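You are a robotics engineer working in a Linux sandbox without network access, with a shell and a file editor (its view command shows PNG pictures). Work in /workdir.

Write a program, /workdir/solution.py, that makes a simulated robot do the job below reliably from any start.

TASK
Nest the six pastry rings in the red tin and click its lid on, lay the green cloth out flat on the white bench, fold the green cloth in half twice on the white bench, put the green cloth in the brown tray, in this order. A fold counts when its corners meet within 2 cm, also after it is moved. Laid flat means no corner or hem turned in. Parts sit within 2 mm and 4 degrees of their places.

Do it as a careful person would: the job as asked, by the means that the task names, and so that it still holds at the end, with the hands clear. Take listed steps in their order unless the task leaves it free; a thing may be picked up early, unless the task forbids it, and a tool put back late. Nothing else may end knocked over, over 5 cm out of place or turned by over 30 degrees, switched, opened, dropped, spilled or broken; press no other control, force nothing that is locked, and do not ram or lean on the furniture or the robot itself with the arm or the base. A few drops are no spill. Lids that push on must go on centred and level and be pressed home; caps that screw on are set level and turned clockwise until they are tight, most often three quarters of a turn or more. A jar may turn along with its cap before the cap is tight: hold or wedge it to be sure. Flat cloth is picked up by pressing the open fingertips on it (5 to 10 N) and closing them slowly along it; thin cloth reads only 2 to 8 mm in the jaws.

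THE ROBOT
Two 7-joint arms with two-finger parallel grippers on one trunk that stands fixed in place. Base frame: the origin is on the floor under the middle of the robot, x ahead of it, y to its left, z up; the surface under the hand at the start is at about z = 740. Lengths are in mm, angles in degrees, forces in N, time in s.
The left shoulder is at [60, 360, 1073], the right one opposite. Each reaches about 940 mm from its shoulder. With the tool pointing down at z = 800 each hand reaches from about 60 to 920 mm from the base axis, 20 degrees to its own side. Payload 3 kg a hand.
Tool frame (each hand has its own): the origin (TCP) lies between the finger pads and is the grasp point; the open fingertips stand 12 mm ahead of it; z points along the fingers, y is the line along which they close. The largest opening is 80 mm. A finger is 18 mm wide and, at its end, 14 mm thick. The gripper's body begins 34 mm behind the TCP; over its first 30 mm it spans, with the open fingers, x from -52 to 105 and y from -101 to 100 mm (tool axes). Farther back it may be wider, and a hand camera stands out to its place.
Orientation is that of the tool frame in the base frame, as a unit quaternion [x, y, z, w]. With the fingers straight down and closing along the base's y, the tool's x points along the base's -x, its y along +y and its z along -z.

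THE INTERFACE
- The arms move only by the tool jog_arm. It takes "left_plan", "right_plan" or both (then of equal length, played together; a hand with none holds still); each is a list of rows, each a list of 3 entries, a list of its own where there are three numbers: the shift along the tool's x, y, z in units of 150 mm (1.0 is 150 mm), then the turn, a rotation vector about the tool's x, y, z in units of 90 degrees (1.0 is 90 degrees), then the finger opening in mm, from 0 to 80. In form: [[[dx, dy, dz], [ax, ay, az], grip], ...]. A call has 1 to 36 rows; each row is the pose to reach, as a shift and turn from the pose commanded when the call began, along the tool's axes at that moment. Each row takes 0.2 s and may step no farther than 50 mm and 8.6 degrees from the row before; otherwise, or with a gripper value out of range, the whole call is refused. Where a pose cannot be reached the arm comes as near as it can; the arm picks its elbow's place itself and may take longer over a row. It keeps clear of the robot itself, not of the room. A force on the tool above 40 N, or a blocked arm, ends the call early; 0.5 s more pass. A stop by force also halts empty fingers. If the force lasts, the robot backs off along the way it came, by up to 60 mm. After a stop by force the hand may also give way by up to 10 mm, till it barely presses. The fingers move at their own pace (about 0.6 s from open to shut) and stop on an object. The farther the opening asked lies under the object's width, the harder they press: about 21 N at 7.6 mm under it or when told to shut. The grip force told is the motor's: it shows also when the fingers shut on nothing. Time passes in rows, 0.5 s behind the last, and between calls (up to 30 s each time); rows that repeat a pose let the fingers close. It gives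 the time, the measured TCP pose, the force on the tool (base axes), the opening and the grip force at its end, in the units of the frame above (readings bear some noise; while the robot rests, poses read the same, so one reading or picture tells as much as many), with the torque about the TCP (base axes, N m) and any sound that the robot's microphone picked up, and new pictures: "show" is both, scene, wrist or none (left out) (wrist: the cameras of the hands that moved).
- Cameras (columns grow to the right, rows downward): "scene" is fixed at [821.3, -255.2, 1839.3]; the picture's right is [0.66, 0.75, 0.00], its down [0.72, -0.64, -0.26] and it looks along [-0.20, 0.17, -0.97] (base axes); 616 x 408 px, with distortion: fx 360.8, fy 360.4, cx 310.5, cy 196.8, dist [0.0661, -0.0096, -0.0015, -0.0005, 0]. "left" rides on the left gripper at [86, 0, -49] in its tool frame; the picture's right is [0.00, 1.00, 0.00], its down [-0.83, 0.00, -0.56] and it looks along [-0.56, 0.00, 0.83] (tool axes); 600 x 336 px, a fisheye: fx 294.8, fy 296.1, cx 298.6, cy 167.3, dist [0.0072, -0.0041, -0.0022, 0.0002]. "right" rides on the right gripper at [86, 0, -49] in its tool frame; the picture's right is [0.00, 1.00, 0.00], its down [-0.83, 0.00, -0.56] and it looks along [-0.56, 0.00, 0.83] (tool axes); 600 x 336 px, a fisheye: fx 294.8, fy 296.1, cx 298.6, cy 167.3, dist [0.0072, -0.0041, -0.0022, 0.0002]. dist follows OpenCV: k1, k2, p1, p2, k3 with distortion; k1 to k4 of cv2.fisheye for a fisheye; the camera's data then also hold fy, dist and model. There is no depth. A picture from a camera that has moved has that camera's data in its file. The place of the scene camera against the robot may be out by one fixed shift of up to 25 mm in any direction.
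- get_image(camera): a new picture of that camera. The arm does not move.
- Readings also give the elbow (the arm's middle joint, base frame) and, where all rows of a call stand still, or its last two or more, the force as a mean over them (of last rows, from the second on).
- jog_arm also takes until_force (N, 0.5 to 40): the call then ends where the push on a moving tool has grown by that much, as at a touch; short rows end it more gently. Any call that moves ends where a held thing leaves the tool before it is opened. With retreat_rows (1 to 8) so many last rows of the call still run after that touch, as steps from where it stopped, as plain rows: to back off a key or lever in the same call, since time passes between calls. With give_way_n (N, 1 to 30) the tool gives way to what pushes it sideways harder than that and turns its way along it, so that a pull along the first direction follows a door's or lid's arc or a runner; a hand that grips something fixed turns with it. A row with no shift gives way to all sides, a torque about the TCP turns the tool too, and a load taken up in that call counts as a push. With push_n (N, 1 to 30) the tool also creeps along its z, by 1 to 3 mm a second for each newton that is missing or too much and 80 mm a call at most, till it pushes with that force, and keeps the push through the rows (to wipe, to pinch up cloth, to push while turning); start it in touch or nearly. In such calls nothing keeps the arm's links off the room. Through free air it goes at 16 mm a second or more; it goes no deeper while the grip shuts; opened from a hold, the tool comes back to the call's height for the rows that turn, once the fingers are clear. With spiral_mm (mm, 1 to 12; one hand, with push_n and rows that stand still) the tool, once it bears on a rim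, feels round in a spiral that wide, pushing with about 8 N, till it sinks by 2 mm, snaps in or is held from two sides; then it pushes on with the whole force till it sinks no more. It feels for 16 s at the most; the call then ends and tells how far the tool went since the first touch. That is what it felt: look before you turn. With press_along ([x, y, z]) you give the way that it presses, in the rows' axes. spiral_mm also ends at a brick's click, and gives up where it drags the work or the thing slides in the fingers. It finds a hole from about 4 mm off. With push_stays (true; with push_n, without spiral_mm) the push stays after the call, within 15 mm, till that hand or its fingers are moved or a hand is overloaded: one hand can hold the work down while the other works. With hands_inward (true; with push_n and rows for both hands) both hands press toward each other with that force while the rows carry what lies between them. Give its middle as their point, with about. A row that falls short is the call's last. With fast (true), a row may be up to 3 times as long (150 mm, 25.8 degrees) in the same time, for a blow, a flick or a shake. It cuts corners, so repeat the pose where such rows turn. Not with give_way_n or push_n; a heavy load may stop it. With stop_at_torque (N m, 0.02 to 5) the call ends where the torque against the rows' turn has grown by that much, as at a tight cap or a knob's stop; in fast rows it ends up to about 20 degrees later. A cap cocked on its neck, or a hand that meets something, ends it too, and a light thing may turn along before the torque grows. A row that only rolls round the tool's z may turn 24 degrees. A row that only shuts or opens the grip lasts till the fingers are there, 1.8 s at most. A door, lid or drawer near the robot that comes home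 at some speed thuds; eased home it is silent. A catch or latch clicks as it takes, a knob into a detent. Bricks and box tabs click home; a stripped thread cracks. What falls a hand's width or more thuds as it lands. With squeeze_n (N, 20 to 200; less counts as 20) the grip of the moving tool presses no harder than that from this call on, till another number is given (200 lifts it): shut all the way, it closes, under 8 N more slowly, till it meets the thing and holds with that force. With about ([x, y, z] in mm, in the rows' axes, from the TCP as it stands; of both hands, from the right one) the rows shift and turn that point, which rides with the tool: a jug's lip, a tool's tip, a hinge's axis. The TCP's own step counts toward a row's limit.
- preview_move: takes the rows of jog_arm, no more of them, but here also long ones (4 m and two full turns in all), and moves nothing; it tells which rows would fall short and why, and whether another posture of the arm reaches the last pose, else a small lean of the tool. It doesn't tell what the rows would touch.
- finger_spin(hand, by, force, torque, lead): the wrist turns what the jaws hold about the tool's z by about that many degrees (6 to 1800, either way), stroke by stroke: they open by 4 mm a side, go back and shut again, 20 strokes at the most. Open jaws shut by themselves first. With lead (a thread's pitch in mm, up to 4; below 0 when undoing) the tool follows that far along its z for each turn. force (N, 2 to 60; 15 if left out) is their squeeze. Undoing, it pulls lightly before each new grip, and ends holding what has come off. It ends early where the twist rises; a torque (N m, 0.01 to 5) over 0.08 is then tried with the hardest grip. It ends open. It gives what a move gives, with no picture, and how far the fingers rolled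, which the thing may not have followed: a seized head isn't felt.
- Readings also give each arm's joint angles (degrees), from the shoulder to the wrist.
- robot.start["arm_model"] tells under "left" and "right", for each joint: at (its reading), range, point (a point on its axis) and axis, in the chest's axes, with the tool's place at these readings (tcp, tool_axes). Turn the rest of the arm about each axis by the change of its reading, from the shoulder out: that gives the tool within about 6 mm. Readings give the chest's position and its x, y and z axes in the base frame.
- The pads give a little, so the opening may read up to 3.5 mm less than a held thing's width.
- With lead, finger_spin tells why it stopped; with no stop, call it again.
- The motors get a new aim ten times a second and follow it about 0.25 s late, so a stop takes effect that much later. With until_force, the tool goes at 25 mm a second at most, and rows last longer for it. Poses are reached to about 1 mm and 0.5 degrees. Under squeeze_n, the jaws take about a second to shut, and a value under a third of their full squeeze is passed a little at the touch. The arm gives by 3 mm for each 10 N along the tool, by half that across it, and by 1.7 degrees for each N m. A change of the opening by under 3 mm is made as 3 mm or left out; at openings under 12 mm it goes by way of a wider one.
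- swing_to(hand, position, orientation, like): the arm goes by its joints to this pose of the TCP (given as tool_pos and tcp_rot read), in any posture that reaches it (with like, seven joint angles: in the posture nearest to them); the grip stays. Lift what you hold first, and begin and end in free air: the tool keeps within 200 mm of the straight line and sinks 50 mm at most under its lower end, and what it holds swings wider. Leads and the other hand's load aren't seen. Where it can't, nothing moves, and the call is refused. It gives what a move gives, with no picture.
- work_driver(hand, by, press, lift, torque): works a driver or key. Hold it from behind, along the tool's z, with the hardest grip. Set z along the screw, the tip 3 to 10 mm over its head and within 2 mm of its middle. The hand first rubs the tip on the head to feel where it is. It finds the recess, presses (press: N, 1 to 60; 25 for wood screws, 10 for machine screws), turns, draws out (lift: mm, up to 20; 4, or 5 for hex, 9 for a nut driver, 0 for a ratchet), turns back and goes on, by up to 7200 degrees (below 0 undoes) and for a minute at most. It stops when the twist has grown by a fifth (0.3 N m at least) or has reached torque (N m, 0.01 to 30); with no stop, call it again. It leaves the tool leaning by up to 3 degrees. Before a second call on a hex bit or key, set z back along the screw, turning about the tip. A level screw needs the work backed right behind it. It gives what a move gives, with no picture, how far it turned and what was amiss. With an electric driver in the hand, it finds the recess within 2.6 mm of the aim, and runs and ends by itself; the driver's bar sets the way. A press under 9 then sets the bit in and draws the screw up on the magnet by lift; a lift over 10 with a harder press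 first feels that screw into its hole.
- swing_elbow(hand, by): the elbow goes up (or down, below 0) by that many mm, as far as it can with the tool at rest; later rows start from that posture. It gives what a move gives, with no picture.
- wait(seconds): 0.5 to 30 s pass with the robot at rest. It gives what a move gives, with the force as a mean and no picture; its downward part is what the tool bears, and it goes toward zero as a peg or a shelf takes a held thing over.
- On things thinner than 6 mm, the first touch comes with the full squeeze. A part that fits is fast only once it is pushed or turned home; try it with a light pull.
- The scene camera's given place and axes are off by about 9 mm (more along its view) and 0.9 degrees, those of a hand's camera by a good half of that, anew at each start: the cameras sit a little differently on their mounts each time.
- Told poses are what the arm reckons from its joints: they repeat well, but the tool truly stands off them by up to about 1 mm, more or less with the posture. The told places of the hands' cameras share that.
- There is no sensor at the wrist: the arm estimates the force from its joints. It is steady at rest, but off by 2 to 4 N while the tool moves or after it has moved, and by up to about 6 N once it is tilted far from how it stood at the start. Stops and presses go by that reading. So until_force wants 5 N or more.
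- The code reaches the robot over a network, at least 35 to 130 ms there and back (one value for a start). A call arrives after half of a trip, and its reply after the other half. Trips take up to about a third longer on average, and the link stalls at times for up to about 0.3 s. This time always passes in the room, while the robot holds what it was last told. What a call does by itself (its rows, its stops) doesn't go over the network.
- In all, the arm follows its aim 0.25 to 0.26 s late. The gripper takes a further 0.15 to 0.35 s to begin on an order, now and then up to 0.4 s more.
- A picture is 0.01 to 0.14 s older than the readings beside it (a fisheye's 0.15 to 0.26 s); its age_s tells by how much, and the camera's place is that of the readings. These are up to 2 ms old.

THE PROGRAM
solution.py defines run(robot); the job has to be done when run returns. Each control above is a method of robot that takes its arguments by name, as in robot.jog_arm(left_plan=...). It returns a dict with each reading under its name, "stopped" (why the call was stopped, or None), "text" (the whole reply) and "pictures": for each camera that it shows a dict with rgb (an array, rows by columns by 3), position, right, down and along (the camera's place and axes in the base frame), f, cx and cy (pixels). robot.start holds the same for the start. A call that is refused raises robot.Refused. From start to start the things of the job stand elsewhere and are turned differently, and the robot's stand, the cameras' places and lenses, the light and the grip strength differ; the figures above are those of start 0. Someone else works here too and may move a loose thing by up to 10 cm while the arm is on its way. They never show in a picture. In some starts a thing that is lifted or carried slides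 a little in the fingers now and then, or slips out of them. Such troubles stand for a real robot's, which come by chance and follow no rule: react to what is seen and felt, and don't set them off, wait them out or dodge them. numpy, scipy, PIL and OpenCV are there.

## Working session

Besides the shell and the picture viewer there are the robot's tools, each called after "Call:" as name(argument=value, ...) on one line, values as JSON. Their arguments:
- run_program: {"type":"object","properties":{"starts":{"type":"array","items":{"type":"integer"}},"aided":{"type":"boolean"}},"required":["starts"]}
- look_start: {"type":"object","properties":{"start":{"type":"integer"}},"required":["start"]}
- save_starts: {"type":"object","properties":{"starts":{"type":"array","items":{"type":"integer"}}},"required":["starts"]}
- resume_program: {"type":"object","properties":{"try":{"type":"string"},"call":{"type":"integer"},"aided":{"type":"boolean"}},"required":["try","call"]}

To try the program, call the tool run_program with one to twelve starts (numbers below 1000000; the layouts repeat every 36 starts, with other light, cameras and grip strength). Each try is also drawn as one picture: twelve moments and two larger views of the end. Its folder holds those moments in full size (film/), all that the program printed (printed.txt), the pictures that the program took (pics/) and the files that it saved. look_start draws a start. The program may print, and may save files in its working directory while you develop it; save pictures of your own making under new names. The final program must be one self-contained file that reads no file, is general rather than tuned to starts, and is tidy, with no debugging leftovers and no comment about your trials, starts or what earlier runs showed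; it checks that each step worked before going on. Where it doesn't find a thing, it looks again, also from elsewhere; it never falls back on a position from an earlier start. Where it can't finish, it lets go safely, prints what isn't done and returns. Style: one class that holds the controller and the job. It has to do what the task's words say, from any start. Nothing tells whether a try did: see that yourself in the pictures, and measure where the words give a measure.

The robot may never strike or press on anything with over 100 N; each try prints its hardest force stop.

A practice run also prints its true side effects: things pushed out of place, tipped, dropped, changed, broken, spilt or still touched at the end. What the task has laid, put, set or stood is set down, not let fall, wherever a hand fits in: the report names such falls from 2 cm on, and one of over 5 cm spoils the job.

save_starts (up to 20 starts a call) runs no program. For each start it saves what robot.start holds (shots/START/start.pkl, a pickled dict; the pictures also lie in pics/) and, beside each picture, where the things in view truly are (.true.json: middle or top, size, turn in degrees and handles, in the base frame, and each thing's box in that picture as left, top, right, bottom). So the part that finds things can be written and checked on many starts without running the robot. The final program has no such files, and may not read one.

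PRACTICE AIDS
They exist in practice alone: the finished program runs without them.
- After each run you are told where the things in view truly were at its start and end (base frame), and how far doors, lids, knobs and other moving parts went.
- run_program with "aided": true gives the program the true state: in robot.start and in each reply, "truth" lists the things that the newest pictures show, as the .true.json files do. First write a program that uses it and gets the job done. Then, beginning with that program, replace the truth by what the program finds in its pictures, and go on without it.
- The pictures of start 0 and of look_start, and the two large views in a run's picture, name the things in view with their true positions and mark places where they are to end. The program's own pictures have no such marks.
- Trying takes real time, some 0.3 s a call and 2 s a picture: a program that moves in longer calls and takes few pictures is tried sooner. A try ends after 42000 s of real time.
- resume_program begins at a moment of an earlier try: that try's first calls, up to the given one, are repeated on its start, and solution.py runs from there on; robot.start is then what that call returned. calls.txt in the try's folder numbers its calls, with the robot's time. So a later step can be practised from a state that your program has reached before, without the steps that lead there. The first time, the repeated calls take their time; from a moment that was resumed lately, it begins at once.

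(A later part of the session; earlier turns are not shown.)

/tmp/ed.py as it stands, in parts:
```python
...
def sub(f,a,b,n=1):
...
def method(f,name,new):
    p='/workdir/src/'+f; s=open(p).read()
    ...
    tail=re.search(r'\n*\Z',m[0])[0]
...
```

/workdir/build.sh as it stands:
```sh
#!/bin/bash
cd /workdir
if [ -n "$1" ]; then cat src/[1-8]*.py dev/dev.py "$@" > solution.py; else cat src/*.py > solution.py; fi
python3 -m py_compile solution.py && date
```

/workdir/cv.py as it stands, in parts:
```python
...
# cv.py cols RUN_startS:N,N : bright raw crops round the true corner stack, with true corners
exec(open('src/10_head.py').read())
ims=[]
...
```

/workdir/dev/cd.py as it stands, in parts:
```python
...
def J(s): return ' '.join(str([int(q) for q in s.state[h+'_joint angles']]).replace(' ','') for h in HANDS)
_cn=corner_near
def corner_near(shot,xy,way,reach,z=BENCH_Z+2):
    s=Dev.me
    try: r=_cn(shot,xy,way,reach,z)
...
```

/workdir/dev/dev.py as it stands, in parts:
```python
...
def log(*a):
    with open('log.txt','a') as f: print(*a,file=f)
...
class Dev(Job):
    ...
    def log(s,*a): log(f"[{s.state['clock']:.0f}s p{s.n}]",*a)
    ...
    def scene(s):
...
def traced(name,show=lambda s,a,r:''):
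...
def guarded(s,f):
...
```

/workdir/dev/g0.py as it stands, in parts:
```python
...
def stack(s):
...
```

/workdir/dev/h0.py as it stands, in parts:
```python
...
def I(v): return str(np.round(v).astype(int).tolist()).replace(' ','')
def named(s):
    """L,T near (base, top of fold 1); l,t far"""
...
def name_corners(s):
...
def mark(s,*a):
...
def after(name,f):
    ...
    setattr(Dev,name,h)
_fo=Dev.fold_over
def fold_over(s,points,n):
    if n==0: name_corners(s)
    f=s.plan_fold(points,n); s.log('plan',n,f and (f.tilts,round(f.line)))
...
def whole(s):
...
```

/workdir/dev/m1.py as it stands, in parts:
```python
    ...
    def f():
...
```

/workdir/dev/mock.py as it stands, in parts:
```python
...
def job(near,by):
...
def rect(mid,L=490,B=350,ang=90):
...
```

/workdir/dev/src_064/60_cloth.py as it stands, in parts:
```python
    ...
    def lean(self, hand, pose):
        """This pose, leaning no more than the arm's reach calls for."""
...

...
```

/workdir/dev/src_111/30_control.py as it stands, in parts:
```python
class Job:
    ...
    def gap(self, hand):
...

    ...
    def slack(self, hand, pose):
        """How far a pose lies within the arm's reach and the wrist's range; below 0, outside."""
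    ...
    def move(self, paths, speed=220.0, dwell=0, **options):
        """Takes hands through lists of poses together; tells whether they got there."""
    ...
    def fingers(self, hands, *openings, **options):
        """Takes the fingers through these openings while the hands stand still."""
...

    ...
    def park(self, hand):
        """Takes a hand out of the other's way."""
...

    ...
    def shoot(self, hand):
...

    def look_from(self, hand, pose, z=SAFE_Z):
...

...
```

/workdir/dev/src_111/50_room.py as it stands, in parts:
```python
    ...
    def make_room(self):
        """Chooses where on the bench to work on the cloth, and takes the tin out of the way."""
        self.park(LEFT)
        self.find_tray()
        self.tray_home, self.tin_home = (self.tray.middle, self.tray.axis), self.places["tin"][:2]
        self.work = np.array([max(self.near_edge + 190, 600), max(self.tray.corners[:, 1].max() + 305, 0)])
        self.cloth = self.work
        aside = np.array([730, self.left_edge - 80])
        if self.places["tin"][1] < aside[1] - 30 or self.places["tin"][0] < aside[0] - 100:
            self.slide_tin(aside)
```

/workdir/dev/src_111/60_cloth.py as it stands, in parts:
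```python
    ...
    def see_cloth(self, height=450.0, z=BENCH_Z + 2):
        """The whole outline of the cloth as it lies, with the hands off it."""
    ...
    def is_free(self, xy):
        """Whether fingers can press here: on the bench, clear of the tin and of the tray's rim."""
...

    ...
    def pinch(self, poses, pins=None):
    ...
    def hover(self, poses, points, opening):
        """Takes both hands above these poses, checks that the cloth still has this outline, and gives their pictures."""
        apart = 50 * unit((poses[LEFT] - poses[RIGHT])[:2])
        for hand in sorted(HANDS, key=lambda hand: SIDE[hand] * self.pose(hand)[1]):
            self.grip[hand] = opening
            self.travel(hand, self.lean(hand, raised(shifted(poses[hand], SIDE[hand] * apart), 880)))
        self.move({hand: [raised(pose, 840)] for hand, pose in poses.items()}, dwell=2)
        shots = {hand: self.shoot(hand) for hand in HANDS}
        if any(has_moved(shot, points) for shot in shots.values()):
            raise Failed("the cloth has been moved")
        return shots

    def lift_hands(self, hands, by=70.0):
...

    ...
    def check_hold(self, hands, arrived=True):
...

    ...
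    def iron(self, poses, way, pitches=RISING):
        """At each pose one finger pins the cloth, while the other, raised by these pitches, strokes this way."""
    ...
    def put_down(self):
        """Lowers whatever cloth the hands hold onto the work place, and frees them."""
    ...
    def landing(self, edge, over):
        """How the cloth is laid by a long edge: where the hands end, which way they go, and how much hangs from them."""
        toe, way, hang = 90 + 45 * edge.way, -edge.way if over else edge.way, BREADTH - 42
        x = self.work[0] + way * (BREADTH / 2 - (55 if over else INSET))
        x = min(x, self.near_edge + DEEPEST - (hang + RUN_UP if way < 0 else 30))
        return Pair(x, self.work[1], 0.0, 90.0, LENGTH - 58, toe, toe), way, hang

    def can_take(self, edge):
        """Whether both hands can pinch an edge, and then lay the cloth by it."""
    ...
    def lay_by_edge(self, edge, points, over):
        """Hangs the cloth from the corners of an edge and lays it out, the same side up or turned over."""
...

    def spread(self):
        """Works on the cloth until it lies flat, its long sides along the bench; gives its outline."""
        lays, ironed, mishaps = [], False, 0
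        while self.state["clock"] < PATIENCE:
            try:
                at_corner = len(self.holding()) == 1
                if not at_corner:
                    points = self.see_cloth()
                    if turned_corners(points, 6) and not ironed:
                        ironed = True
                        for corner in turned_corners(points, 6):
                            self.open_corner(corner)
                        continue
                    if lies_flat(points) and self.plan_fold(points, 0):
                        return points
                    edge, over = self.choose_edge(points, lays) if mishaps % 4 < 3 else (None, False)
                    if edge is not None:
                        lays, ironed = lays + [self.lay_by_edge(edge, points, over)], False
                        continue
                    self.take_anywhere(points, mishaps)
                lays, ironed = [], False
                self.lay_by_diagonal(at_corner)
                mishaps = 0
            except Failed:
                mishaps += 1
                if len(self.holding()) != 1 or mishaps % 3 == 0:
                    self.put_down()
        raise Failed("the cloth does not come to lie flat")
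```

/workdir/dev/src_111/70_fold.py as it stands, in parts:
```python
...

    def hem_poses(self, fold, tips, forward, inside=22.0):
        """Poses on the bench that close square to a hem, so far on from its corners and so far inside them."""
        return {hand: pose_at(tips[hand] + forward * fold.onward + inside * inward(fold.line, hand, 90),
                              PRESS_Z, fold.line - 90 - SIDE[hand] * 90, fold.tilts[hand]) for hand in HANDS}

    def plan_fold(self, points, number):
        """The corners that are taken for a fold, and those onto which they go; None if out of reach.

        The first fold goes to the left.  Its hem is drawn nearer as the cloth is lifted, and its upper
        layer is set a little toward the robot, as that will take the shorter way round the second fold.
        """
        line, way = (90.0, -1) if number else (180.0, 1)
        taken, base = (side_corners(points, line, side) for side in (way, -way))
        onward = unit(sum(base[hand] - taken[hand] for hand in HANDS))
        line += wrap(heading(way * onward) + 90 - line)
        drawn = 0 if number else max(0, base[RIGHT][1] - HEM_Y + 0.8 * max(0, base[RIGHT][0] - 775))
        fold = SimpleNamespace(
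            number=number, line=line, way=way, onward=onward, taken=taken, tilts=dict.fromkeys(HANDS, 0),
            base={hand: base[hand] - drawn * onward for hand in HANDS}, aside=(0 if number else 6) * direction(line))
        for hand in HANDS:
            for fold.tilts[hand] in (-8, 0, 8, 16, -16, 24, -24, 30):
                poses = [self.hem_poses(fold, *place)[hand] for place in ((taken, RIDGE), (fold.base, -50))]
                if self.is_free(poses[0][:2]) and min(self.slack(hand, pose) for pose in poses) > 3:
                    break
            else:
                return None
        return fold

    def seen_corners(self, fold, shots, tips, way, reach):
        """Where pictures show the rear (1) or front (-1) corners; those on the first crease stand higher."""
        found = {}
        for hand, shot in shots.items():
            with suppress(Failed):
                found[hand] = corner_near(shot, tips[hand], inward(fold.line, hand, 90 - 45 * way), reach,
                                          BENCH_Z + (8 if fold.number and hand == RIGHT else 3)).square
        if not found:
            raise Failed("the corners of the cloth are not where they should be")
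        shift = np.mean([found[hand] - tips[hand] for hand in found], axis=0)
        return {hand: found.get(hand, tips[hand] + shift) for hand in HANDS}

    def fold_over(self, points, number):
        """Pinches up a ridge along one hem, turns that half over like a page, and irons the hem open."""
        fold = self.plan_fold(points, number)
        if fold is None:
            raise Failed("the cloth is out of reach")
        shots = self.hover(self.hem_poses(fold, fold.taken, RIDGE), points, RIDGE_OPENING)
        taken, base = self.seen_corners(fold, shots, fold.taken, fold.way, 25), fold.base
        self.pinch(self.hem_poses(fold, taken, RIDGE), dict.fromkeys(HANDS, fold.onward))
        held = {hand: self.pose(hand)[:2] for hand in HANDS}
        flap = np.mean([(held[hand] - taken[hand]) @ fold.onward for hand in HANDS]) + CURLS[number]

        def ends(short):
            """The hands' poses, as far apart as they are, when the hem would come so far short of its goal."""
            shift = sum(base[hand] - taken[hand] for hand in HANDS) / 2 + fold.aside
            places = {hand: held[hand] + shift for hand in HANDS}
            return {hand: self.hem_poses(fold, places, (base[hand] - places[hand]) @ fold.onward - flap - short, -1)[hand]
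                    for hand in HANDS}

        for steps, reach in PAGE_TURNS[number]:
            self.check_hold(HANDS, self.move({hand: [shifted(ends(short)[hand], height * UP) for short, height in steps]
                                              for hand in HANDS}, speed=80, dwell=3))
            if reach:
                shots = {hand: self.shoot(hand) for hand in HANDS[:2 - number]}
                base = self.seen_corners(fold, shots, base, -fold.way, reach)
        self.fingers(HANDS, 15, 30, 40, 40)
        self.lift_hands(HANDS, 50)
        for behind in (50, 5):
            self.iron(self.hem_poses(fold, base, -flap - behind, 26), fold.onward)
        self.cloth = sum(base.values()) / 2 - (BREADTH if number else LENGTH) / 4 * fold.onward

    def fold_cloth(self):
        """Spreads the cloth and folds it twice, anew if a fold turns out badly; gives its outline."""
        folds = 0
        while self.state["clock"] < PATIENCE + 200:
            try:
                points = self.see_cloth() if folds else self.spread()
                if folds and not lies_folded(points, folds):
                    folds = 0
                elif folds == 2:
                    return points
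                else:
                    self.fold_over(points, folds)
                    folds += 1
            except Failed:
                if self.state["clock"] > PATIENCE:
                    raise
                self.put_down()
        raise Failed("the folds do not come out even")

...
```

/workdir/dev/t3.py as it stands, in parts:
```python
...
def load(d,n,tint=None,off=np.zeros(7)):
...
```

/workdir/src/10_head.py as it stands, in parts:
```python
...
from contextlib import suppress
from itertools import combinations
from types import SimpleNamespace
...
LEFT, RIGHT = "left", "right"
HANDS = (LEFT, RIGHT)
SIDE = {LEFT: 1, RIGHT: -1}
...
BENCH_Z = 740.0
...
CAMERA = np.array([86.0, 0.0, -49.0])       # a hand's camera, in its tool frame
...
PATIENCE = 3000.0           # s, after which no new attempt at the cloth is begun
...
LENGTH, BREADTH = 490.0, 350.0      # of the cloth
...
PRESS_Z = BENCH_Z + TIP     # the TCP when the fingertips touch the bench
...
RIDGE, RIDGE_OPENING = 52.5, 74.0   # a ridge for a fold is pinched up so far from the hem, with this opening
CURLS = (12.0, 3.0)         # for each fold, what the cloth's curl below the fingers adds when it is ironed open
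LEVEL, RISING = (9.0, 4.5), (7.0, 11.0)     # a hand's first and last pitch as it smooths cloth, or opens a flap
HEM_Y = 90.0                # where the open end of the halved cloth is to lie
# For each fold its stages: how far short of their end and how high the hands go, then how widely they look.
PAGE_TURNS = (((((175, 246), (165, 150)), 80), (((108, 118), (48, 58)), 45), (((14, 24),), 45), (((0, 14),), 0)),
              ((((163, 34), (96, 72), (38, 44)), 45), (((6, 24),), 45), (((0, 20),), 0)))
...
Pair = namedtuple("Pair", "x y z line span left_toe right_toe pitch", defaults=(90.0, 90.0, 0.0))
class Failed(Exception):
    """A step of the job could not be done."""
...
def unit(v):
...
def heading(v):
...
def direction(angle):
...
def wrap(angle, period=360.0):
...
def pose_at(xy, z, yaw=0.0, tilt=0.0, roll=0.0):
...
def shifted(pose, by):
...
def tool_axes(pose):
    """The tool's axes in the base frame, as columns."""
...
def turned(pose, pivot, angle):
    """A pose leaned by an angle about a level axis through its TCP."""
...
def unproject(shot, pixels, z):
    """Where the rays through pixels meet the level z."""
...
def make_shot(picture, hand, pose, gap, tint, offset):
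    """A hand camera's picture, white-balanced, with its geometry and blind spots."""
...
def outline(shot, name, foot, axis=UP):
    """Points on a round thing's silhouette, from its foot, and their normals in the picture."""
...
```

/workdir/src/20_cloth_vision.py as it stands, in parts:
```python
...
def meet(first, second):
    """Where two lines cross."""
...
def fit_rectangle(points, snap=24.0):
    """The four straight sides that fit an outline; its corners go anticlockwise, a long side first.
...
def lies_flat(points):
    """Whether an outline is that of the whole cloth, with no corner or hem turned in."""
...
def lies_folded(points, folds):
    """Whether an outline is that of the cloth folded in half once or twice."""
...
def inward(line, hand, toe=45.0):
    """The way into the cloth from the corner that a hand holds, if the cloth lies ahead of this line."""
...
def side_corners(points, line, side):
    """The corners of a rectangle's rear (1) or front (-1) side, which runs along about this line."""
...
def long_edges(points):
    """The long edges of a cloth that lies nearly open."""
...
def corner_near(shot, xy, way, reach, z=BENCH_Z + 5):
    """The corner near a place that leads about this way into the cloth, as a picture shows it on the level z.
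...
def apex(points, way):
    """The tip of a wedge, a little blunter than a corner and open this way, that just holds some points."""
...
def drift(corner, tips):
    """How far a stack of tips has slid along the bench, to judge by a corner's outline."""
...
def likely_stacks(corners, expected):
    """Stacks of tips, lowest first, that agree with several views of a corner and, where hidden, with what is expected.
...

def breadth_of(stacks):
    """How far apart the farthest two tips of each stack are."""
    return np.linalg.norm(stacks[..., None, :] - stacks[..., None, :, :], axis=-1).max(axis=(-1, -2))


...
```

```bash
cd /workdir && cat > /tmp/e.py <<'EOF'
exec(open('/workdir/dev/ed.py').read())
H,C,F,R='10_head.py','60_cloth.py','70_fold.py','50_room.py'
sub(H,"CURLS = (12.0, 3.0)         # for each fold, what the cloth's curl below the fingers adds when it is ironed open\n",
"""CURLS = (17.5, -1.0)        # for each fold, what the cloth's curl below the fingers adds when it is ironed open
CREEPS = ((-11, -8), (-11, -6, 0, -17))     # for each fold, how far onward of its aim each layer ends, lowest first
CLOSE = 150.0               # the camera's height for a close look at a corner
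""")
sub(H,"HEM_Y = 90.0                #","HEM_Y = 128.0               #")
sub(R,"max(self.near_edge + 190, 600)","np.clip(self.near_edge + 220, 600, 670)")
sub(R,"self.left_edge - 80]","self.left_edge - 55]")
sub(C,"""        apart = 50 * unit((poses[LEFT] - poses[RIGHT])[:2])
""","")
sub(C,"shifted(poses[hand], SIDE[hand] * apart)","shifted(poses[hand], [0, SIDE[hand] * 50])")
sub(C,"        return Pair(x, self.work[1], 0.0, 90.0, LENGTH - 58, toe, toe), way, hang",
"""        y = max(self.work[1], min(75, self.places["tin"][1] - LENGTH / 2 - 145))
        return Pair(x, y, 0.0, 88.0, LENGTH - 58, toe, toe), way, hang""")
method(F,'hem_poses','''
    def hem_poses(self, fold, tips, forward, inside=22.0, height=0.0):
        """Poses that close square to a hem, so far on from its corners and so far inside them.

        They lean as the reach calls for, and high above the bench they keep the wrists apart.
        """
        def best(hand):
            xy = tips[hand] + forward * fold.onward + inside * inward(fold.line, hand, 90)
            poses = [turned(pose_at(xy, PRESS_Z + height, fold.line - 90 - SIDE[hand] * 90, tilt), direction(180),
                            SIDE[hand] * np.clip(height / 5 - 16, 0, 15)) for tilt in (-8, 0, 8, 16, -16, 24, 30)]
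            return max(poses, key=lambda pose: min(6, self.slack(hand, pose), self.slack(hand, shifted(pose, 30 * fold.onward))))

        return {hand: best(hand) for hand in HANDS}
''')
method(F,'plan_fold','''
    def plan_fold(self, points, number):
        """The corners that are taken for a fold, and those onto which they go; None if out of reach.

        The first fold goes to the left, and its hem is drawn nearer as the cloth is lifted.
        The second fold goes toward the robot.
        """
        line, way = (90.0, -1) if number else (180.0, 1)
        taken, base = (side_corners(points, line, side) for side in (way, -way))
        onward = unit(sum(base[hand] - taken[hand] for hand in HANDS))
        fold = SimpleNamespace(
            number=number, line=line + wrap(heading(way * onward) + 90 - line), way=way, onward=onward, taken=taken,
            base=base, drawn=0 if number else max(0, base[RIGHT][1] - HEM_Y + 0.4 * max(0, base[RIGHT][0] - 775)))
        stations = self.hem_poses(fold, taken, RIDGE), self.hem_poses(fold, base, -fold.drawn - 75)
        return fold if all(self.is_free(pose[:2]) and self.slack(hand, pose) > 3
                           for poses in stations for hand, pose in poses.items()) else None
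''')
method(F,'seen_corners','''
    def inspect(self, points, side, expected=None):
        """Looks closely at the cloth's near (1) or far (-1) left corner; gives stacks of tips that it may well have."""
        tip = side_corners(points, 90.0, side)[LEFT]
        yaw, corners = wrap(fit_rectangle(points).axis, 90) - 90 + 45 * side, []
        expected = np.array([[*tip, BENCH_Z]]) if expected is None else expected
        self.park(RIGHT)
        self.grip[LEFT] = 80.0
        for turn, slope in ((80, 0.55), (180, 0.35), (-80, 0.55)):
            pose = pose_at(tip + slope * CLOSE * direction(yaw + turn), BENCH_Z + CLOSE, yaw, 27)
            pose = self.lean(LEFT, shifted(pose, -tool_axes(pose) @ CAMERA))
            with suppress(Failed):
                corners.append(corner_near(self.look_from(LEFT, pose, pose[2]), tip, direction(yaw), 35))
        if len(corners) < 2:
            raise Failed("a corner of the cloth is not where it should be")
        moved = drift(corners[0], expected)
        return likely_stacks(corners, expected + moved * (np.linalg.norm(moved) > 25))

    def follow(self, fold, shots, stacks, side, reach):
        """Stacks of tips at the rear (1) or front (-1) corners, shifted to where pictures show them."""
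        shifts = {}
        for hand, shot in shots.items():
            with suppress(Failed):
                way = inward(fold.line, hand, 90 - 45 * side)
                shifts[hand] = drift(corner_near(shot, apex(stacks[hand][:, :2], way), way, reach), stacks[hand])
        if not shifts:
            raise Failed("the corners of the cloth are not where they should be")
        return {hand: stacks[hand] + shifts.get(hand, sum(shifts.values())) for hand in HANDS}
''')
method(F,'fold_over','''
    def fold_over(self, fold, taken, base):
        """Pinches up a ridge along one hem, turns that half over like a page, and irons the hem open.

        It is given the stacks of tips for each hand, and gives those that should result.  The first fold's
        upper layer is set a little toward the robot, as it will take the shorter way round the second fold.
        """
        def outermost(stacks, side):
            return {hand: apex(stacks[hand][:, :2], inward(fold.line, hand, 90 - 45 * side)) for hand in HANDS}

        def poses(short, height):
            """The hands' poses, as far apart as they are, when the hem would come so far short of its goal."""
            goals = {hand: base[hand].mean(axis=0)[:2] for hand in HANDS}
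            shift = np.mean([goals[hand] - starts[hand] for hand in watching], axis=0) + aside
            places = {hand: held[hand] + shift for hand in HANDS}
            places = {hand: xy + ((goals[hand] - xy) @ fold.onward - flaps[hand]) * fold.onward for hand, xy in places.items()}
            return self.hem_poses(fold, places, -short, -1, height)

        watching, aside = HANDS[:2 - fold.number], (0 if fold.number else 6.5) * direction(fold.line)
        shots = self.hover(self.hem_poses(fold, fold.taken, RIDGE), fold.points, RIDGE_OPENING)
        taken = self.follow(fold, shots, taken, fold.way, 25)
        self.pinch(self.hem_poses(fold, outermost(taken, fold.way), RIDGE), dict.fromkeys(HANDS, fold.onward))
        held = {hand: self.pose(hand)[:2] for hand in HANDS}
        starts = {hand: taken[hand].mean(axis=0)[:2] for hand in HANDS}
        flaps = {hand: (held[hand] - starts[hand]) @ fold.onward + CURLS[fold.number] for hand in HANDS}
        base = {hand: base[hand] - np.r_[fold.drawn * fold.onward, 0] for hand in HANDS}
        for steps, reach in PAGE_TURNS[fold.number]:
            stations = [poses(*step) for step in steps]
            self.check_hold(HANDS, self.move({hand: [station[hand] for station in stations] for hand in HANDS}, speed=80, dwell=3))
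            if reach:
                base = self.follow(fold, {hand: self.shoot(hand) for hand in watching}, base, -fold.way, reach)
        self.fingers(HANDS, 15, 30, 40, 40)
        self.lift_hands(HANDS, 50)
        for behind, pitches in ((145, RISING), (100, LEVEL)):
            self.iron(self.hem_poses(fold, outermost(base, -fold.way), -behind, 26), fold.onward, pitches)
        self.cloth = sum(base.values()).mean(axis=0)[:2] / 2 - (BREADTH if fold.number else LENGTH) / 4 * fold.onward
        return {hand: stacked(base[hand], taken[hand], fold.onward, aside, CREEPS[fold.number]) for hand in watching}

    def halve(self, points, number, near, far):
        """Makes the first or the second fold, given the stacks of tips on the cloth's left; gives those to expect."""
        fold = self.plan_fold(points, number)
        if fold is None:
            raise Failed("the cloth is out of reach")
        taken, base = ({hand: np.array([[*tips[hand], BENCH_Z + 4 + 4 * number]]) for hand in HANDS}
                       for tips in (fold.taken, fold.base))
        if number:
            return self.fold_over(fold, {**taken, LEFT: far}, {**base, LEFT: near})
        return self.fold_over(fold, taken, {LEFT: near, RIGHT: far})
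''')
sub(F,"""            number=number, line=line + wrap(heading(way * onward) + 90 - line), way=way, onward=onward, taken=taken,
            base=base, drawn=""","""            number=number, line=line + wrap(heading(way * onward) + 90 - line), way=way, onward=onward,
            points=points, taken=taken, base=base,
            drawn=""")
method(F,'fold_cloth','''
    def fold_twice(self, points):
        """Folds the flat cloth twice; gives its outline, unless the corners do not meet.

        The later it gets, the less sure of that it has to be.
        """
        stacks = [self.inspect(points, side) for side in (1, -1)]
        for number in (0, 1):
            expected = self.halve(points, number, *(stack.mean(axis=0) for stack in stacks))
            points = self.see_cloth()
            stacks = [self.inspect(points, SIDE[hand], tips) for hand, tips in expected.items()]
            sureness = np.interp(self.state["clock"], (PATIENCE / 2, PATIENCE), (0.8, 0.4)) if number else 0.5
            if not lies_folded(points, number + 1) or min(np.mean(breadth_of(stack) < 20) for stack in stacks) < sureness:
                raise Failed("the corners of the cloth do not meet")
        return points

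    def fold_cloth(self):
        """Spreads the cloth and folds it twice, anew if a fold turns out badly; gives its outline."""
        while True:
            points = self.spread()
            with suppress(Failed):
                return self.fold_twice(points)
            self.put_down()
''')
sub('20_cloth_vision.py','def breadth_of(','''def stacked(base, taken, onward, aside, creeps):
    """The stack of tips that results when one is turned over this way and set on another, or a little aside."""
    upper = (taken - taken.mean(axis=0))[::-1, :2]
    upper += base.mean(axis=0)[:2] + aside - 2 * np.outer(upper @ onward, onward)
    return np.c_[np.vstack([base[:, :2], upper]) + np.outer(creeps, onward), np.full(len(creeps), BENCH_Z + 5)]


def breadth_of(''')
EOF
python3 /tmp/e.py; ./build.sh; grep -n "ironed\|ends \|fold[12]" runs/110*/log.txt runs/106*/log.txt | cut -c1-200 | tail -30
```

```text
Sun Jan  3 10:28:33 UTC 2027
runs/110_start27/log.txt:17:[868s p10]   ends [765.2  72.7] [ 764.6 -177.1] gaps 73.7 73.9 L[410,74,5] T-L[-3,-12,-3] l[764,74,1] t-l[-9,-2,5] nn 13 top 14
runs/110_start27/log.txt:21:[883s p12]   ends [395.1  77.2] [ 391.3 -166.8] gaps 4.6 4.4 L[399,70,5] T[-2,-12,-3] t[135,6,29] l[148,6,6] all 151 top 66
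runs/110_start27/log.txt:23:[886s p14]   ends [394.2  77.2] [ 390.4 -166.8] gaps 4.6 4.4 L[399,71,5] T[-2,-12,-3] t[91,6,14] l[114,6,4] all 118 top 51
runs/110_start27/log.txt:25:[900s p15] MARK fold2 L[398,72,5] T[-3,-12,-3] t[98,8,4] l[119,2,4] all 123 top 30
runs/106_start27/log.txt:7:[716s p6]   ends [ 410.1 -183.8] [ 763.9 -189.5] gaps 63.8 64.0 L[416,306,6] T-L[-5,-487,4] l[769,301,4] t-l[-7,-488,-1] nn 488 top 10
runs/106_start27/log.txt:13:[740s p9]   ends [411.8  99.3] [761.5  88.7] gaps 2.9 2.6 L[410,95,6] T-L[-6,-265,125] l[760,91,4] t-l[-4,-269,119] nn 294 top 173
runs/106_start27/log.txt:16:[744s p12]   ends [410.1  99.5] [761.5  89.5] gaps 2.9 2.6 L[410,95,6] T-L[-5,-146,37] l[760,91,4] t-l[-4,-154,27] nn 156 top 83
runs/106_start27/log.txt:19:[746s p15]   ends [409.5  99.3] [761.5  89.6] gaps 2.9 2.6 L[409,95,6] T-L[-5,-116,6] l[760,91,4] t-l[-4,-127,2] nn 127 top 48
runs/106_start27/log.txt:21:[766s p16]   ironed L[408,96,4] T-L[-2,-68,2] l[762,91,3] t-l[-12,-59,31] nn 68 top 35
runs/106_start27/log.txt:23:[785s p17]   ironed L[407,95,4] T-L[2,-11,0] l[763,90,1] t-l[-9,-2,7] nn 12 top 16
runs/106_start27/log.txt:25:[785s p18] MARK fold1 L[407,95,4] T-L[2,-11,0] l[763,90,1] t-l[-9,-2,7] nn 12 top 16
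runs/106_start27/log.txt:33:[806s p22]   ends [765.8  89.9] [ 760.  -161.8] gaps 63.6 63.6 L[407,95,4] T-L[2,-11,0] l[763,90,1] t-l[-9,-2,7] nn 12 top 16
runs/106_start27/log.txt:37:[821s p24]   ends [403.3  96.4] [ 394.8 -149.4] gaps 7.9 9.2 L[406,91,4] T[1,-12,0] t[124,0,28] l[139,-3,6] all 139 top 58
runs/106_start27/log.txt:39:[823s p26]   ends [402.7  97.9] [ 394.1 -147.9] gaps 7.9 9.2 L[406,91,4] T[1,-11,0] t[91,2,14] l[113,-2,3] all 113 top 43
runs/106_start27/log.txt:42:[854s p30]   ironed L[406,90,3] T[-4,-13,1] t[17,7,-1] l[21,2,18] all 34 top 24
runs/106_start27/log.txt:43:[857s p33] PROFILE ironed 32 L[406,90,3] T[-4,-13,1] t[17,7,-1] l[21,2,18] all 34 top 24
runs/106_start27/log.txt:45:[875s p34]   ironed L[409,89,3] T[-5,-13,0] t[16,7,-1] l[17,5,12] all 31 top 25
runs/106_start27/log.txt:46:[879s p37] PROFILE ironed 36 L[409,89,3] T[-5,-13,0] t[16,7,-1] l[17,5,12] all 31 top 25
runs/106_start27/log.txt:48:[879s p38] MARK fold2 L[409,89,3] T[-5,-13,0] t[16,7,-1] l[17,5,12] all 31 top 25
```

```bash
cd /workdir && grep -h "MARK" runs/109*/log.txt runs/110*/log.txt | cut -c1-170; cat > /tmp/e.py <<'EOF'
exec(open('/workdir/dev/ed.py').read())
F='70_fold.py'
sub(F,'''        def outermost(stacks, side):
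            return {hand: apex(stacks[hand][:, :2], inward(fold.line, hand, 90 - 45 * side)) for hand in HANDS}

        def poses(short, height):''','''        def poses(short, height, inside=-1):''')
sub(F,"places, -short, -1, height)","places, -short, inside, height)")
sub(F,"        self.pinch(self.hem_poses(fold, outermost(taken, fold.way), RIDGE)","""        tips = {hand: apex(taken[hand][:, :2], inward(fold.line, hand, 90 - 45 * fold.way)) for hand in HANDS}
        self.pinch(self.hem_poses(fold, tips, RIDGE)""")
sub(F,"""((145, RISING), (100, LEVEL)):
            self.iron(self.hem_poses(fold, outermost(base, -fold.way), -behind, 26), fold.onward, pitches)""","""((50, RISING), (5, LEVEL)):
            self.iron(poses(behind, 0, 4), fold.onward, pitches)""")
EOF
python3 /tmp/e.py
```

```text
[821s p5] MARK 14 L[372,83,5] T-L[3,-10,-1] l[721,145,1] t-l[-8,-4,6] nn 11 top 16
[839s p7] MARK 85 L[371,78,5] T-L[3,-5,1] l[720,145,1] t-l[-8,-4,6] nn 11 top 16
[859s p9] MARK 155 L[374,76,4] T-L[-1,-6,2] l[722,144,1] t-l[-9,-3,5] nn 11 top 12
[822s p4] MARK 18 L[406,86,4] T-L[2,-11,0] l[764,83,1] t-l[-9,-2,6] nn 11 top 16
[835s p5] MARK 88 L[407,78,5] T-L[0,-12,-2] l[764,77,1] t-l[-9,-2,6] nn 12 top 15
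[848s p6] MARK 158 L[410,74,5] T-L[-3,-12,-3] l[764,74,1] t-l[-9,-2,5] nn 13 top 14
[900s p15] MARK fold2 L[398,72,5] T[-3,-12,-3] t[98,8,4] l[119,2,4] all 123 top 30
[913s p16] MARK 0 L[405,72,5] T[-5,-12,-4] t[3,10,0] l[77,-9,24] all 87 top 32
[926s p17] MARK 45 L[409,71,2] T[-5,-12,-1] t[3,9,-1] l[14,9,18] all 34 top 20
[930s p20] MARK PROFILE 45 19 L[409,71,2] T[-5,-12,-1] t[3,9,-1] l[14,9,18] all 34 top 20
[943s p21] MARK -22 L[416,68,2] T[-4,-13,-1] t[3,9,-1] l[14,9,18] all 34 top 22
[956s p22] MARK 48 L[420,67,2] T[-4,-12,-1] t[3,9,-1] l[14,10,17] all 34 top 21
[960s p25] MARK PROFILE 48 24 L[420,67,2] T[-4,-12,-1] t[3,9,-1] l[14,10,17] all 34 top 21
```

```bash
cd /workdir && cat > /tmp/e.py <<'EOF'
exec(open('/workdir/dev/ed.py').read())
F='70_fold.py'
method(F,'fold_twice','''
    def fold_twice(self, points):
        """Folds the flat cloth twice; gives its outline, unless the corners do not seem to meet.

        The less time is left for another attempt, the less sure of that it has to be.
        """
        stacks = [self.inspect(points, side) for side in (1, -1)]
        for number in (0, 1):
            expected = self.halve(points, number, *(stack.mean(axis=0) for stack in stacks))
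            points = self.see_cloth()
            stacks = [self.inspect(points, SIDE[hand], tips) for hand, tips in expected.items()]
            chance = lies_folded(points, number + 1) * min(np.mean(breadth_of(stack) < MEETING) for stack in stacks)
            if chance < np.interp(PATIENCE - self.state["clock"], (200, 600, 2000), (0, 0.4, 0.7)):
                raise Failed("the corners of the cloth do not meet")
        if chance < 0.4:
            print("Not done well: the corners of the folded cloth seem to lie over 2 cm apart.")
        return points
''')
method(F,'fold_cloth','''
    def fold_cloth(self):
        """Spreads the cloth and folds it twice, anew if a fold turns out badly; gives its outline."""
        for attempt in count():
            points = self.spread(attempt % 3 == 2)
            with suppress(Failed):
                return self.fold_twice(points)
            self.put_down()
''')
sub('60_cloth.py','''    def spread(self):
        """Works on the cloth until it lies flat, its long sides along the bench; gives its outline."""''','''    def spread(self, afresh):
        """Works on the cloth, if afresh in any case, until it lies flat along the bench; gives its outline."""''')
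sub('60_cloth.py','if lies_flat(points) and self.plan_fold(points, 0):','if (lays or not afresh) and lies_flat(points) and self.plan_fold(points, 0):')
sub('10_head.py','from itertools import combinations','from itertools import combinations, cycle')
sub(F,'''        for attempt in count():
            points = self.spread(attempt % 3 == 2)''','''        for afresh in cycle((False, False, True)):
            points = self.spread(afresh)''')
sub('10_head.py',"CLOSE = 150.0 ","MEETING = 20.0              # how far apart the corners of a fold may lie\nCLOSE = 150.0 ")
import re
s=open('dev/cd.py').read(); s=re.sub(r'_cn=corner_near\n.*?return c\n','',s,flags=re.S); open('dev/cd.py','w').write(s)
s=open('dev/h0.py').read(); s=re.sub(r'_fo=Dev.fold_over\n.*?Dev.fold_over=fold_over\n','',s,flags=re.S); s=re.sub(r"after\('seen_corners'.*\n",'',s); open('dev/h0.py','w').write(s)
EOF
python3 /tmp/e.py; cat > dev/n0.py <<'EOF'
def rec(s,kind,**k):
    """machine-readable record for tuning"""
    o=(s.T.get('cloth') or {}).get('own_corners')
    true={n:np.array(o[i],float) for n,i in s.names.items()} if o else None
    with open('rec.pkl','ab') as f: pickle.dump(dict(kind=kind,t=s.state['clock'],n=s.n,cycle=s.cycle,true=true,poses={h:s.pose(h) for h in HANDS},gaps=[s.gap(h) for h in HANDS],**k),f)
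Dev.cycle=0; Dev.number=-1; Dev.names={}
_ft=Dev.fold_twice
def fold_twice(s,points):
    s.cycle+=1
    if s.T: name_corners(s)
    try: return _ft(s,points)
    except Failed as e: mark(s,'REDO',e); raise
    finally: s.number=-1
Dev.fold_twice=fold_twice
_fo=Dev.fold_over
def fold_over(s,fold,taken,base):
    s.number=fold.number; s.log('plan',fold.number,round(fold.line),round(fold.drawn))
    r=_fo(s,fold,taken,base)
    if s.T: mark(s,f'fold{fold.number+1}',named(s))
    rec(s,'folded',number=fold.number,expected=r,onward=fold.onward); return r
Dev.fold_over=fold_over
_in=Dev.inspect
def inspect(s,points,side,expected=None):
    r=_in(s,points,side,expected); b=breadth_of(r); m=r.mean(axis=0)
    rec(s,'inspect',side=side,expected=expected,mean=m,breadths=b,points=points)
    err=''
    if s.T:
        o=np.array(s.T['cloth']['own_corners']); t=o[[s.names[n] for n in ('LTtl' if side>0 else 'lt')[:len(m)]]]
        err=f"true {breadth_of(t):.0f} xy {breadth_of(t[:,:2]):.0f} err {I(m-t)}"
    mark(s,'inspect',side,len(m),f"est {np.median(b):.0f} P {np.mean(b<20):.2f}",err); return r
Dev.inspect=inspect
after('follow',lambda s,a,r:rec(s,'follow',number=a[0].number,side=a[3]*a[0].way,stacks=r))
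after('pinch',lambda s,a,r:s.number>=0 and (s.log('  pinched',named(s)),rec(s,'pinched',number=s.number)))
after('iron',lambda s,a,r:s.number>=0 and rec(s,'ironed',number=s.number))
after('lift_hands',lambda s,a,r:s.number>=0 and a[-1]==50 and (s.log('  released',named(s)),rec(s,'released',number=s.number)))
def rings_state(s):
    t=s.T.get('tin')
    return ' '.join(f"{n[:2]}{np.linalg.norm(np.array(s.T[n]['centre'][:2])-t['centre'][:2]):.1f}" for n in s.nested if n in s.T) if t else ''
after('fill_tin',lambda s,a,r:(s.scene(),mark(s,'tin',rings_state(s))))
for _n in ('nest_ring','close_tin','find_again','scoop','draw_in'): traced(_n)
EOF
cat > dev/n1.py <<'EOF'
def _ft(s,points):
    stacks=[s.inspect(points,side) for side in (1,-1)]
    for number in (0,1):
        expected=s.halve(points,number,*(k.mean(axis=0) for k in stacks))
        points=s.see_cloth(); lies_folded(points,number+1)
        stacks=[s.inspect(points,SIDE[h],t) for h,t in expected.items()]
        if max(np.median(breadth_of(k)) for k in stacks)>(34 if number else 28): raise Failed('apart')
        if number==0: s.limit=max(s.limit,s.state['clock']+120)
    if s.state['clock']<s.until: raise Failed('more data')
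    s.limit=s.state['clock']+250; return points
def run(robot):
    s=Dev(robot); s.until=1350; s.limit=1850; guarded(s,lambda:whole(s))
EOF
cat > /tmp/m7.py <<'EOF'
exec(open('/workdir/dev/mock.py').read())
import time
pic=pickle.load(open('/workdir/shots/10/start.pkl','rb'))['pictures']['left']
def render(s,h):
    pose=s.pose(h); A=tool_axes(pose); p=dict(pic,position=pose[:3]+A@CAMERA,right=A@[0,1,0],down=A@[-.829,0,-.559],along=A@[-.559,0,.829],rgb=np.full((336,600,3),200,np.uint8))
    shot=make_shot(p,h,pose,s.gap(h),np.ones(3),np.full(7,1e-9))
    xy=unproject(shot,np.indices((336,600))[::-1].transpose(1,2,0),742.)[...,:2]-s.mid
    m=(np.abs(xy@direction(s.ang))<s.L/2)&(np.abs(xy@direction(s.ang+90))<s.B/2); p['rgb'][m]=(40,140,90)
    return make_shot(p,h,pose,s.gap(h),np.ones(3),np.full(7,1e-9))
globals()['mapimg']=lambda *a:None
for near,by,dx,ang in ((320,-10,0,88),(470,-60,12,85),(220,-110,-80,92),(420,-110,10,93)):
    s=job(near,by); s.work=s.cloth=np.array([np.clip(near+220,600,670),max(by+30,0)],float); s.places['tin'][1]=by+550
    s.mid=np.array([s.work[0]+dx,75.]); s.ang=ang; s.L,s.B=490,350; s.shoot=lambda h:render(s,h)
    hv=s.halve; pn=s.pinch
    def pinch(poses,pins):
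        print('  pinch',*poses.values()); pn(poses,pins)
        if s.number==0: s.mid=s.mid+direction(ang)*(122-s.fold.drawn); s.L=246
        else: s.mid=s.mid+direction(ang+90)*87; s.B=176
    s.pinch=pinch; fo=s.fold_over
    def fold_over(f,*a): s.fold=f; r=fo(f,*a); print('  end',s.pose(LEFT),s.pose(RIGHT),*[I(v) for v in r.values()]); return r
    s.fold_over=fold_over
    p=s.see_cloth(); t=s.state['clock']; print(near,lies_flat(p),s.plan_fold(p,0) is not None)
    try: s.fold_twice(p)
    except Failed as e: print('Failed',e)
    print(' time',s.state['clock']-t,'bad',len(s.robot.bad),sorted(s.robot.bad)[:2])
EOF
./build.sh dev/cd.py dev/h0.py dev/n0.py dev/n1.py && rm -f /tmp/log.txt /tmp/rec.pkl && python3 /tmp/m7.py; grep MARK /tmp/log.txt | head -12
```

```text
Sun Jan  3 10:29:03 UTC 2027Traceback (most recent call last):
  File "/tmp/m7.py", line 22, in <module>
    p=s.see_cloth(); t=s.state['clock']; print(near,lies_flat(p),s.plan_fold(p,0) is not None)
  File "<string>", line 2290, in see_cloth
  File "<string>", line 1561, in see_cloth
  File "<string>", line 2194, in g
  File "<string>", line 2220, in see_show
AttributeError: 'Dev' object has no attribute 'last'
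```

```bash
cd /workdir && sed -i 's/^globals()\[.mapimg.\]=lambda \*a:None/&; Dev.last=None/' /tmp/m7.py && rm -f /tmp/log.txt /tmp/rec.pkl && python3 /tmp/m7.py; grep MARK /tmp/log.txt | head -12
```

```text
320 True True
  pinch [ 439.9 -111.   752.    -2.    -8.     0. ] [ 746.6 -121.7  752.   178.    -8.     0. ]
  end [443.6  63.9 790.4  -2.7  -8.    4.5] [742.3  54.1 790.4 177.3   8.   -4.5] [[426,125,745],[420,128,745]] [[777,113,745],[770,116,745]]
[16s p0] MARK inspect 1 1 est 0 P 1.00 
[24s p0] MARK inspect -1 1 est 0 P 1.00 
[106s p0] MARK inspect 1 2 est 12 P 0.97 
[113s p0] MARK inspect -1 2 est 11 P 0.97 Traceback (most recent call last):
  File "/tmp/m7.py", line 23, in <module>
    try: s.fold_twice(p)
         ~~~~~~~~~~~~^^^
  File "<string>", line 2354, in fold_twice
  File "<string>", line 2391, in _ft
AttributeError: 'Dev' object has no attribute 'limit'
```

```bash
cd /workdir && sed -i 's/Dev.last=None/&; Dev.limit=9999; Dev.until=0/' /tmp/m7.py && rm -f /tmp/log.txt /tmp/rec.pkl && python3 /tmp/m7.py; grep MARK /tmp/log.txt | head -6
```

```text
320 True True
  pinch [ 439.9 -111.   752.    -2.    -8.     0. ] [ 746.6 -121.7  752.   178.    -8.     0. ]
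  end [443.6  63.9 790.4  -2.7  -8.    4.5] [742.3  54.1 790.4 177.3   8.   -4.5] [[426,125,745],[420,128,745]] [[777,113,745],[770,116,745]]
  pinch [722.9 105.7 752.  -92.1  -8.    0. ] [ 714.  -100.2  752.    87.9   -8.     0. ]
  end [482.4 110.6 790.4 -91.5  -8.   -4.5] [474.5 -87.3 790.4  87.2  -8.    4.5] [[442,128,745],[436,139,745],[431,139,745],[447,128,745]]
 time 173.40000000000003 bad 0 []
470 True False
Failed the cloth is out of reach
 time 13.800000000000004 bad 0 []
220 True True
  pinch [ 373.1 -121.8  752.     2.    -8.     0. ] [ 680.7 -111.   752.   182.    -8.     0. ]
  end [364.5  44.1 790.4   1.4  -8.    4.5] [664.1  54.6 790.4 182.6  -8.   -4.5] [[343,104,745],[337,106,745]] [[694,116,745],[687,119,745]]
  pinch [640.4 104.7 752.  -88.   -8.    0. ] [ 646.3 -100.7  752.    92.    -8.     0. ]
  end [400.4  93.7 790.4 -87.4  -8.   -4.5] [ 406.6 -103.8  790.4   91.3   -8.     4.5] [[359,108,745],[352,118,745],[347,118,745],[364,107,745]]
 time 176.00000000000003 bad 0 []
420 True True
  pinch [ 506.7 -124.4  752.     3.    -8.     0. ] [ 813.5 -108.3  752.   183.     8.     0. ]
  end [495.9  23.2 790.4   2.4  -8.    4.5] [794.7  39.  790.4 181.   23.9  -4.9] [[474,82,745],[467,85,745]] [[823,101,745],[817,103,745]]
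  pinch [770.9  89.1 752.  -87.   -8.    0. ] [ 779.9 -116.7  752.    93.    -8.     0. ]
  end [530.8  73.3 790.4 -86.4  -8.   -4.5] [ 539.4 -124.5  790.4   92.4   -8.     4.5] [[489,86,745],[482,97,745],[477,96,745],[495,87,745]]
 time 177.40000000000006 bad 0 []
[16s p0] MARK inspect 1 1 est 0 P 1.00 
[24s p0] MARK inspect -1 1 est 0 P 1.00 
[106s p0] MARK inspect 1 2 est 12 P 0.97 
[113s p0] MARK inspect -1 2 est 11 P 0.97 
[183s p0] MARK inspect 1 4 est 20 P 0.45 
[16s p0] MARK inspect 1 1 est 0 P 1.00 
```

```bash
cd /workdir && cat > /tmp/m8.py <<'EOF'
exec(open('/workdir/dev/mock.py').read())
s=job(470,-60); s.places['tin'][1]=490
for x in (650,660,670,680,690,700):
    print(x,[int(s.plan_fold(rect(np.array([x,75.]),ang=a),0) is not None) for a in (80,83,85,88,91,94,97)])
hp=s.hem_poses
def h(*a):
    r=hp(*a); print(r[RIGHT],s.slack(RIGHT,r[RIGHT])); return r
s.hem_poses=h; s.plan_fold(rect(np.array([682,75.]),ang=85),0);s.plan_fold(rect(np.array([670,75.]),ang=88),0)
for yaw in (175,180,190,205):
  for t,roll in ((24,0),(30,0),(24,7),(30,7),(38,0)): print(yaw,t,roll,round(s.slack(RIGHT,turned(pose_at([836,20],752,yaw,t),direction(0),roll))),end=' | ')
  print()
EOF
python3 /tmp/m8.py; grep -h "make_room\|MARK flat" runs/107_start{72,106,79,84}/log.txt | cut -c1-150
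```

```text
650 [0, 0, 0, 1, 1, 1, 1]
660 [0, 1, 1, 1, 1, 1, 1]
670 [1, 1, 1, 1, 1, 0, 0]
680 [0, 0, 0, 0, 0, 0, 0]
690 [0, 0, 0, 0, 0, 0, 0]
700 [0, 0, 0, 0, 0, 0, 0]
[ 817.5 -130.7  752.   174.8    8.     0. ] 22.903422746525962
[830.7  14.5 752.  174.8  30.    0. ] 0.47041500322995944
[ 815.9 -124.6  752.   177.6    8.     0. ] 22.968278870723793
[821.9  21.8 752.  177.6  30.    0. ] 6.322212551218627
175 24 0 -16 | 175 30 0 -6 | 175 24 7 -9 | 175 30 7 0 | 175 38 0 3 | 
180 24 0 -13 | 180 30 0 -4 | 180 24 7 -6 | 180 30 7 2 | 180 38 0 6 | 
190 24 0 -9 | 190 30 0 1 | 190 24 7 -3 | 190 30 7 6 | 190 38 0 10 | 
205 24 0 -7 | 205 30 0 3 | 205 24 7 -2 | 205 30 7 7 | 205 38 0 12 | 
[287s p46] make_room work [657.7  17.2] near 468 left 599
[797s p68] MARK flat own [[505,270,745],[852,257,741],[837,-228,755],[492,-227,746]] nn 347 all 603 open 0.98 top 755
[320s p48] make_room work [658.   0.] near 468 left 546
[834s p71] MARK flat own [[842,245,747],[492,236,749],[502,-254,741],[844,-231,756]] nn 350 all 604 open 0.97 top 756
[1223s p116] MARK flat own [[494,-245,743],[836,-238,755],[844,236,741],[499,248,741]] nn 345 all 595 open 0.96 top 755
[359s p56] make_room work [611.   0.] near 421 left 495
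[609s p72] MARK flat own [[432,245,750],[783,239,741],[776,-253,743],[428,-237,750]] nn 351 all 605 open 0.98 top 752
[342s p52] make_room work [610.3  18.2] near 420 left 594
[913s p84] MARK flat own [[770,-235,748],[446,-225,741],[426,249,748],[778,248,749]] nn 352 all 594 open 0.96 top 755
```

```bash
cd /workdir && cat > /tmp/e.py <<'EOF'
exec(open('/workdir/dev/ed.py').read())
F='70_fold.py'
sub('50_room.py','600, 670)','600, 660)')
sub(F,"""            points=points, taken=taken, base=base,
            drawn=0 if number else max(0, base[RIGHT][1] - HEM_Y + 0.4 * max(0, base[RIGHT][0] - 775)))""","""            points=points, taken=taken, base=base, drawn=0 if number else max(0, base[RIGHT][1] - hem_y))""")
sub(F,"""        fold = SimpleNamespace(
""","""        hem_y = HEM_Y - 0.5 * max(0, (taken[RIGHT][0] + base[RIGHT][0]) / 2 - 785)
        fold = SimpleNamespace(
""")
sub(F,"-fold.drawn - 75","-fold.drawn - 95")
EOF
python3 /tmp/e.py; ./build.sh dev/cd.py dev/h0.py dev/n0.py dev/n1.py; python3 /tmp/m8.py | head -6; sed -i 's/600,670/600,660/; s/(470,-60,12,85)/(470,-60,20,85)/' /tmp/m7.py; python3 /tmp/m7.py | sed -n 7,12p; cat /tmp/m4.py | head -30
```

```text
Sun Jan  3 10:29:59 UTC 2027
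650 [0, 0, 0, 1, 1, 1, 1]
660 [0, 1, 1, 1, 1, 1, 1]
670 [1, 1, 1, 1, 1, 1, 1]
680 [1, 1, 1, 1, 1, 1, 0]
690 [0, 0, 1, 0, 0, 0, 0]
700 [0, 0, 0, 0, 0, 0, 0]
470 True True
  pinch [ 509.6 -102.5  752.    -4.9   -8.    -0. ] [ 816.2 -129.5  752.   175.1    8.     0. ]
  end [521.1  55.7 790.4  -5.5  -8.    4.5] [819.7  29.1 790.4 169.4  36.4 -10.8] [[508,117,745],[502,121,745]] [[856,86,745],[850,90,745]]
  pinch [802.4  82.3 752.  -94.9 -16.    0. ] [ 783.2 -123.   752.    85.1   -8.     0. ]
  end [563.3  98.7 790.4 -94.3  -8.   -4.5] [544.9 -98.6 790.4  84.4  -8.    4.5] [[523,118,745],[518,129,745],[513,129,745],[528,118,745]]
 time 174.20000000000005 bad 0 []
exec(open('/workdir/dev/mock.py').read())
corner_near=lambda shot,xy,way,reach,z=0: SimpleNamespace(tip=np.array(xy,float),square=np.array(xy,float))
def rep(s,name,f):
    t=s.state['clock']; s.robot.bad=[]
    try: r=f()
    except Failed as e: name+=' FAILED '+str(e); r=None
    print('  ',name,f"{s.state['clock']-t:.0f}s",len(s.robot.bad),min(s.robot.bad) if s.robot.bad else '')
    for h in HANDS: s.grip[h]=80.; s.park(h)
    return r
for near,by in ((220,-110),(270,40),(370,-10),(470,-10)):
  for dx,ang in ((0,90),(20,84),(20,96)):
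    s=job(near,by); pts=rect(s.work+[dx,0],ang=ang); f=s.plan_fold(pts,0); print(near,by,dx,ang,f and f.tilts)
    rep(s,'fold1',lambda:s.fold_over(pts,0))
    x=s.work[0]+dx; y=HEM_Y-118-.8*max(0,x-600); p=rect(np.array([x,y]),352,232,ang-90); rep(s,f'fold2 {s.plan_fold(p,1).tilts}',lambda:s.fold_over(p,1))
    p=rect(np.array([x-176+85,y]),232,170,ang); rep(s,f'draw {lies_folded(p,2)}',lambda:(setattr(s.tray,'middle',p.mean(axis=0)+3.4*closed_corner(ang)),setattr(s.tray,'axis',float(ang)),s.draw_in(p)))
```

```bash
cd /workdir && cat > /tmp/m9.py <<'EOF'
exec(open('/workdir/dev/mock.py').read())
def rep(s,name,f):
    t=s.state['clock']; s.robot.bad=[]
    try: r=f()
    except Failed as e: name+=' FAILED '+str(e); r=None
    print('  ',name,f"{s.state['clock']-t:.0f}s",len(s.robot.bad),min(s.robot.bad) if s.robot.bad else '')
    for h in HANDS: s.grip[h]=80.; s.park(h)
    return r
for near,by in ((220,-110),(370,-10),(420,-10),(470,-10)):
    s=job(near,by); s.work=s.cloth=np.array([np.clip(near+220,600,660),max(by+30,0)],float); s.places['tin'][1]=by+550
    for h in HANDS: s.park(h)
    pts=rect(np.array([s.work[0],60.]),ang=88)
    for e in long_edges(pts):
        for over in (False,True): rep(s,f'{near} way {e.way} over {over} can {s.can_take(e)}',lambda:s.lay_by_edge(e,pts,over))
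EOF
python3 /tmp/m9.py
```

```text
   220 way 1.0 over False can True 47s 0 
   220 way 1.0 over True can True 44s 0 
   220 way -1.0 over False can True 43s 0 
   220 way -1.0 over True can True 41s 0 
   370 way 1.0 over False can True 47s 0 
   370 way 1.0 over True can True 45s 0 
   370 way -1.0 over False can True 43s 0 
   370 way -1.0 over True can True 41s 0 
   420 way 1.0 over False can True 47s 0 
   420 way 1.0 over True can True 45s 0 
   420 way -1.0 over False can True 43s 0 
   420 way -1.0 over True can True 41s 0 
   470 way 1.0 over False can True 47s 0 
   470 way 1.0 over True can True 46s 0 
   470 way -1.0 over False can True 44s 0 
   470 way -1.0 over True can True 41s 0 
```

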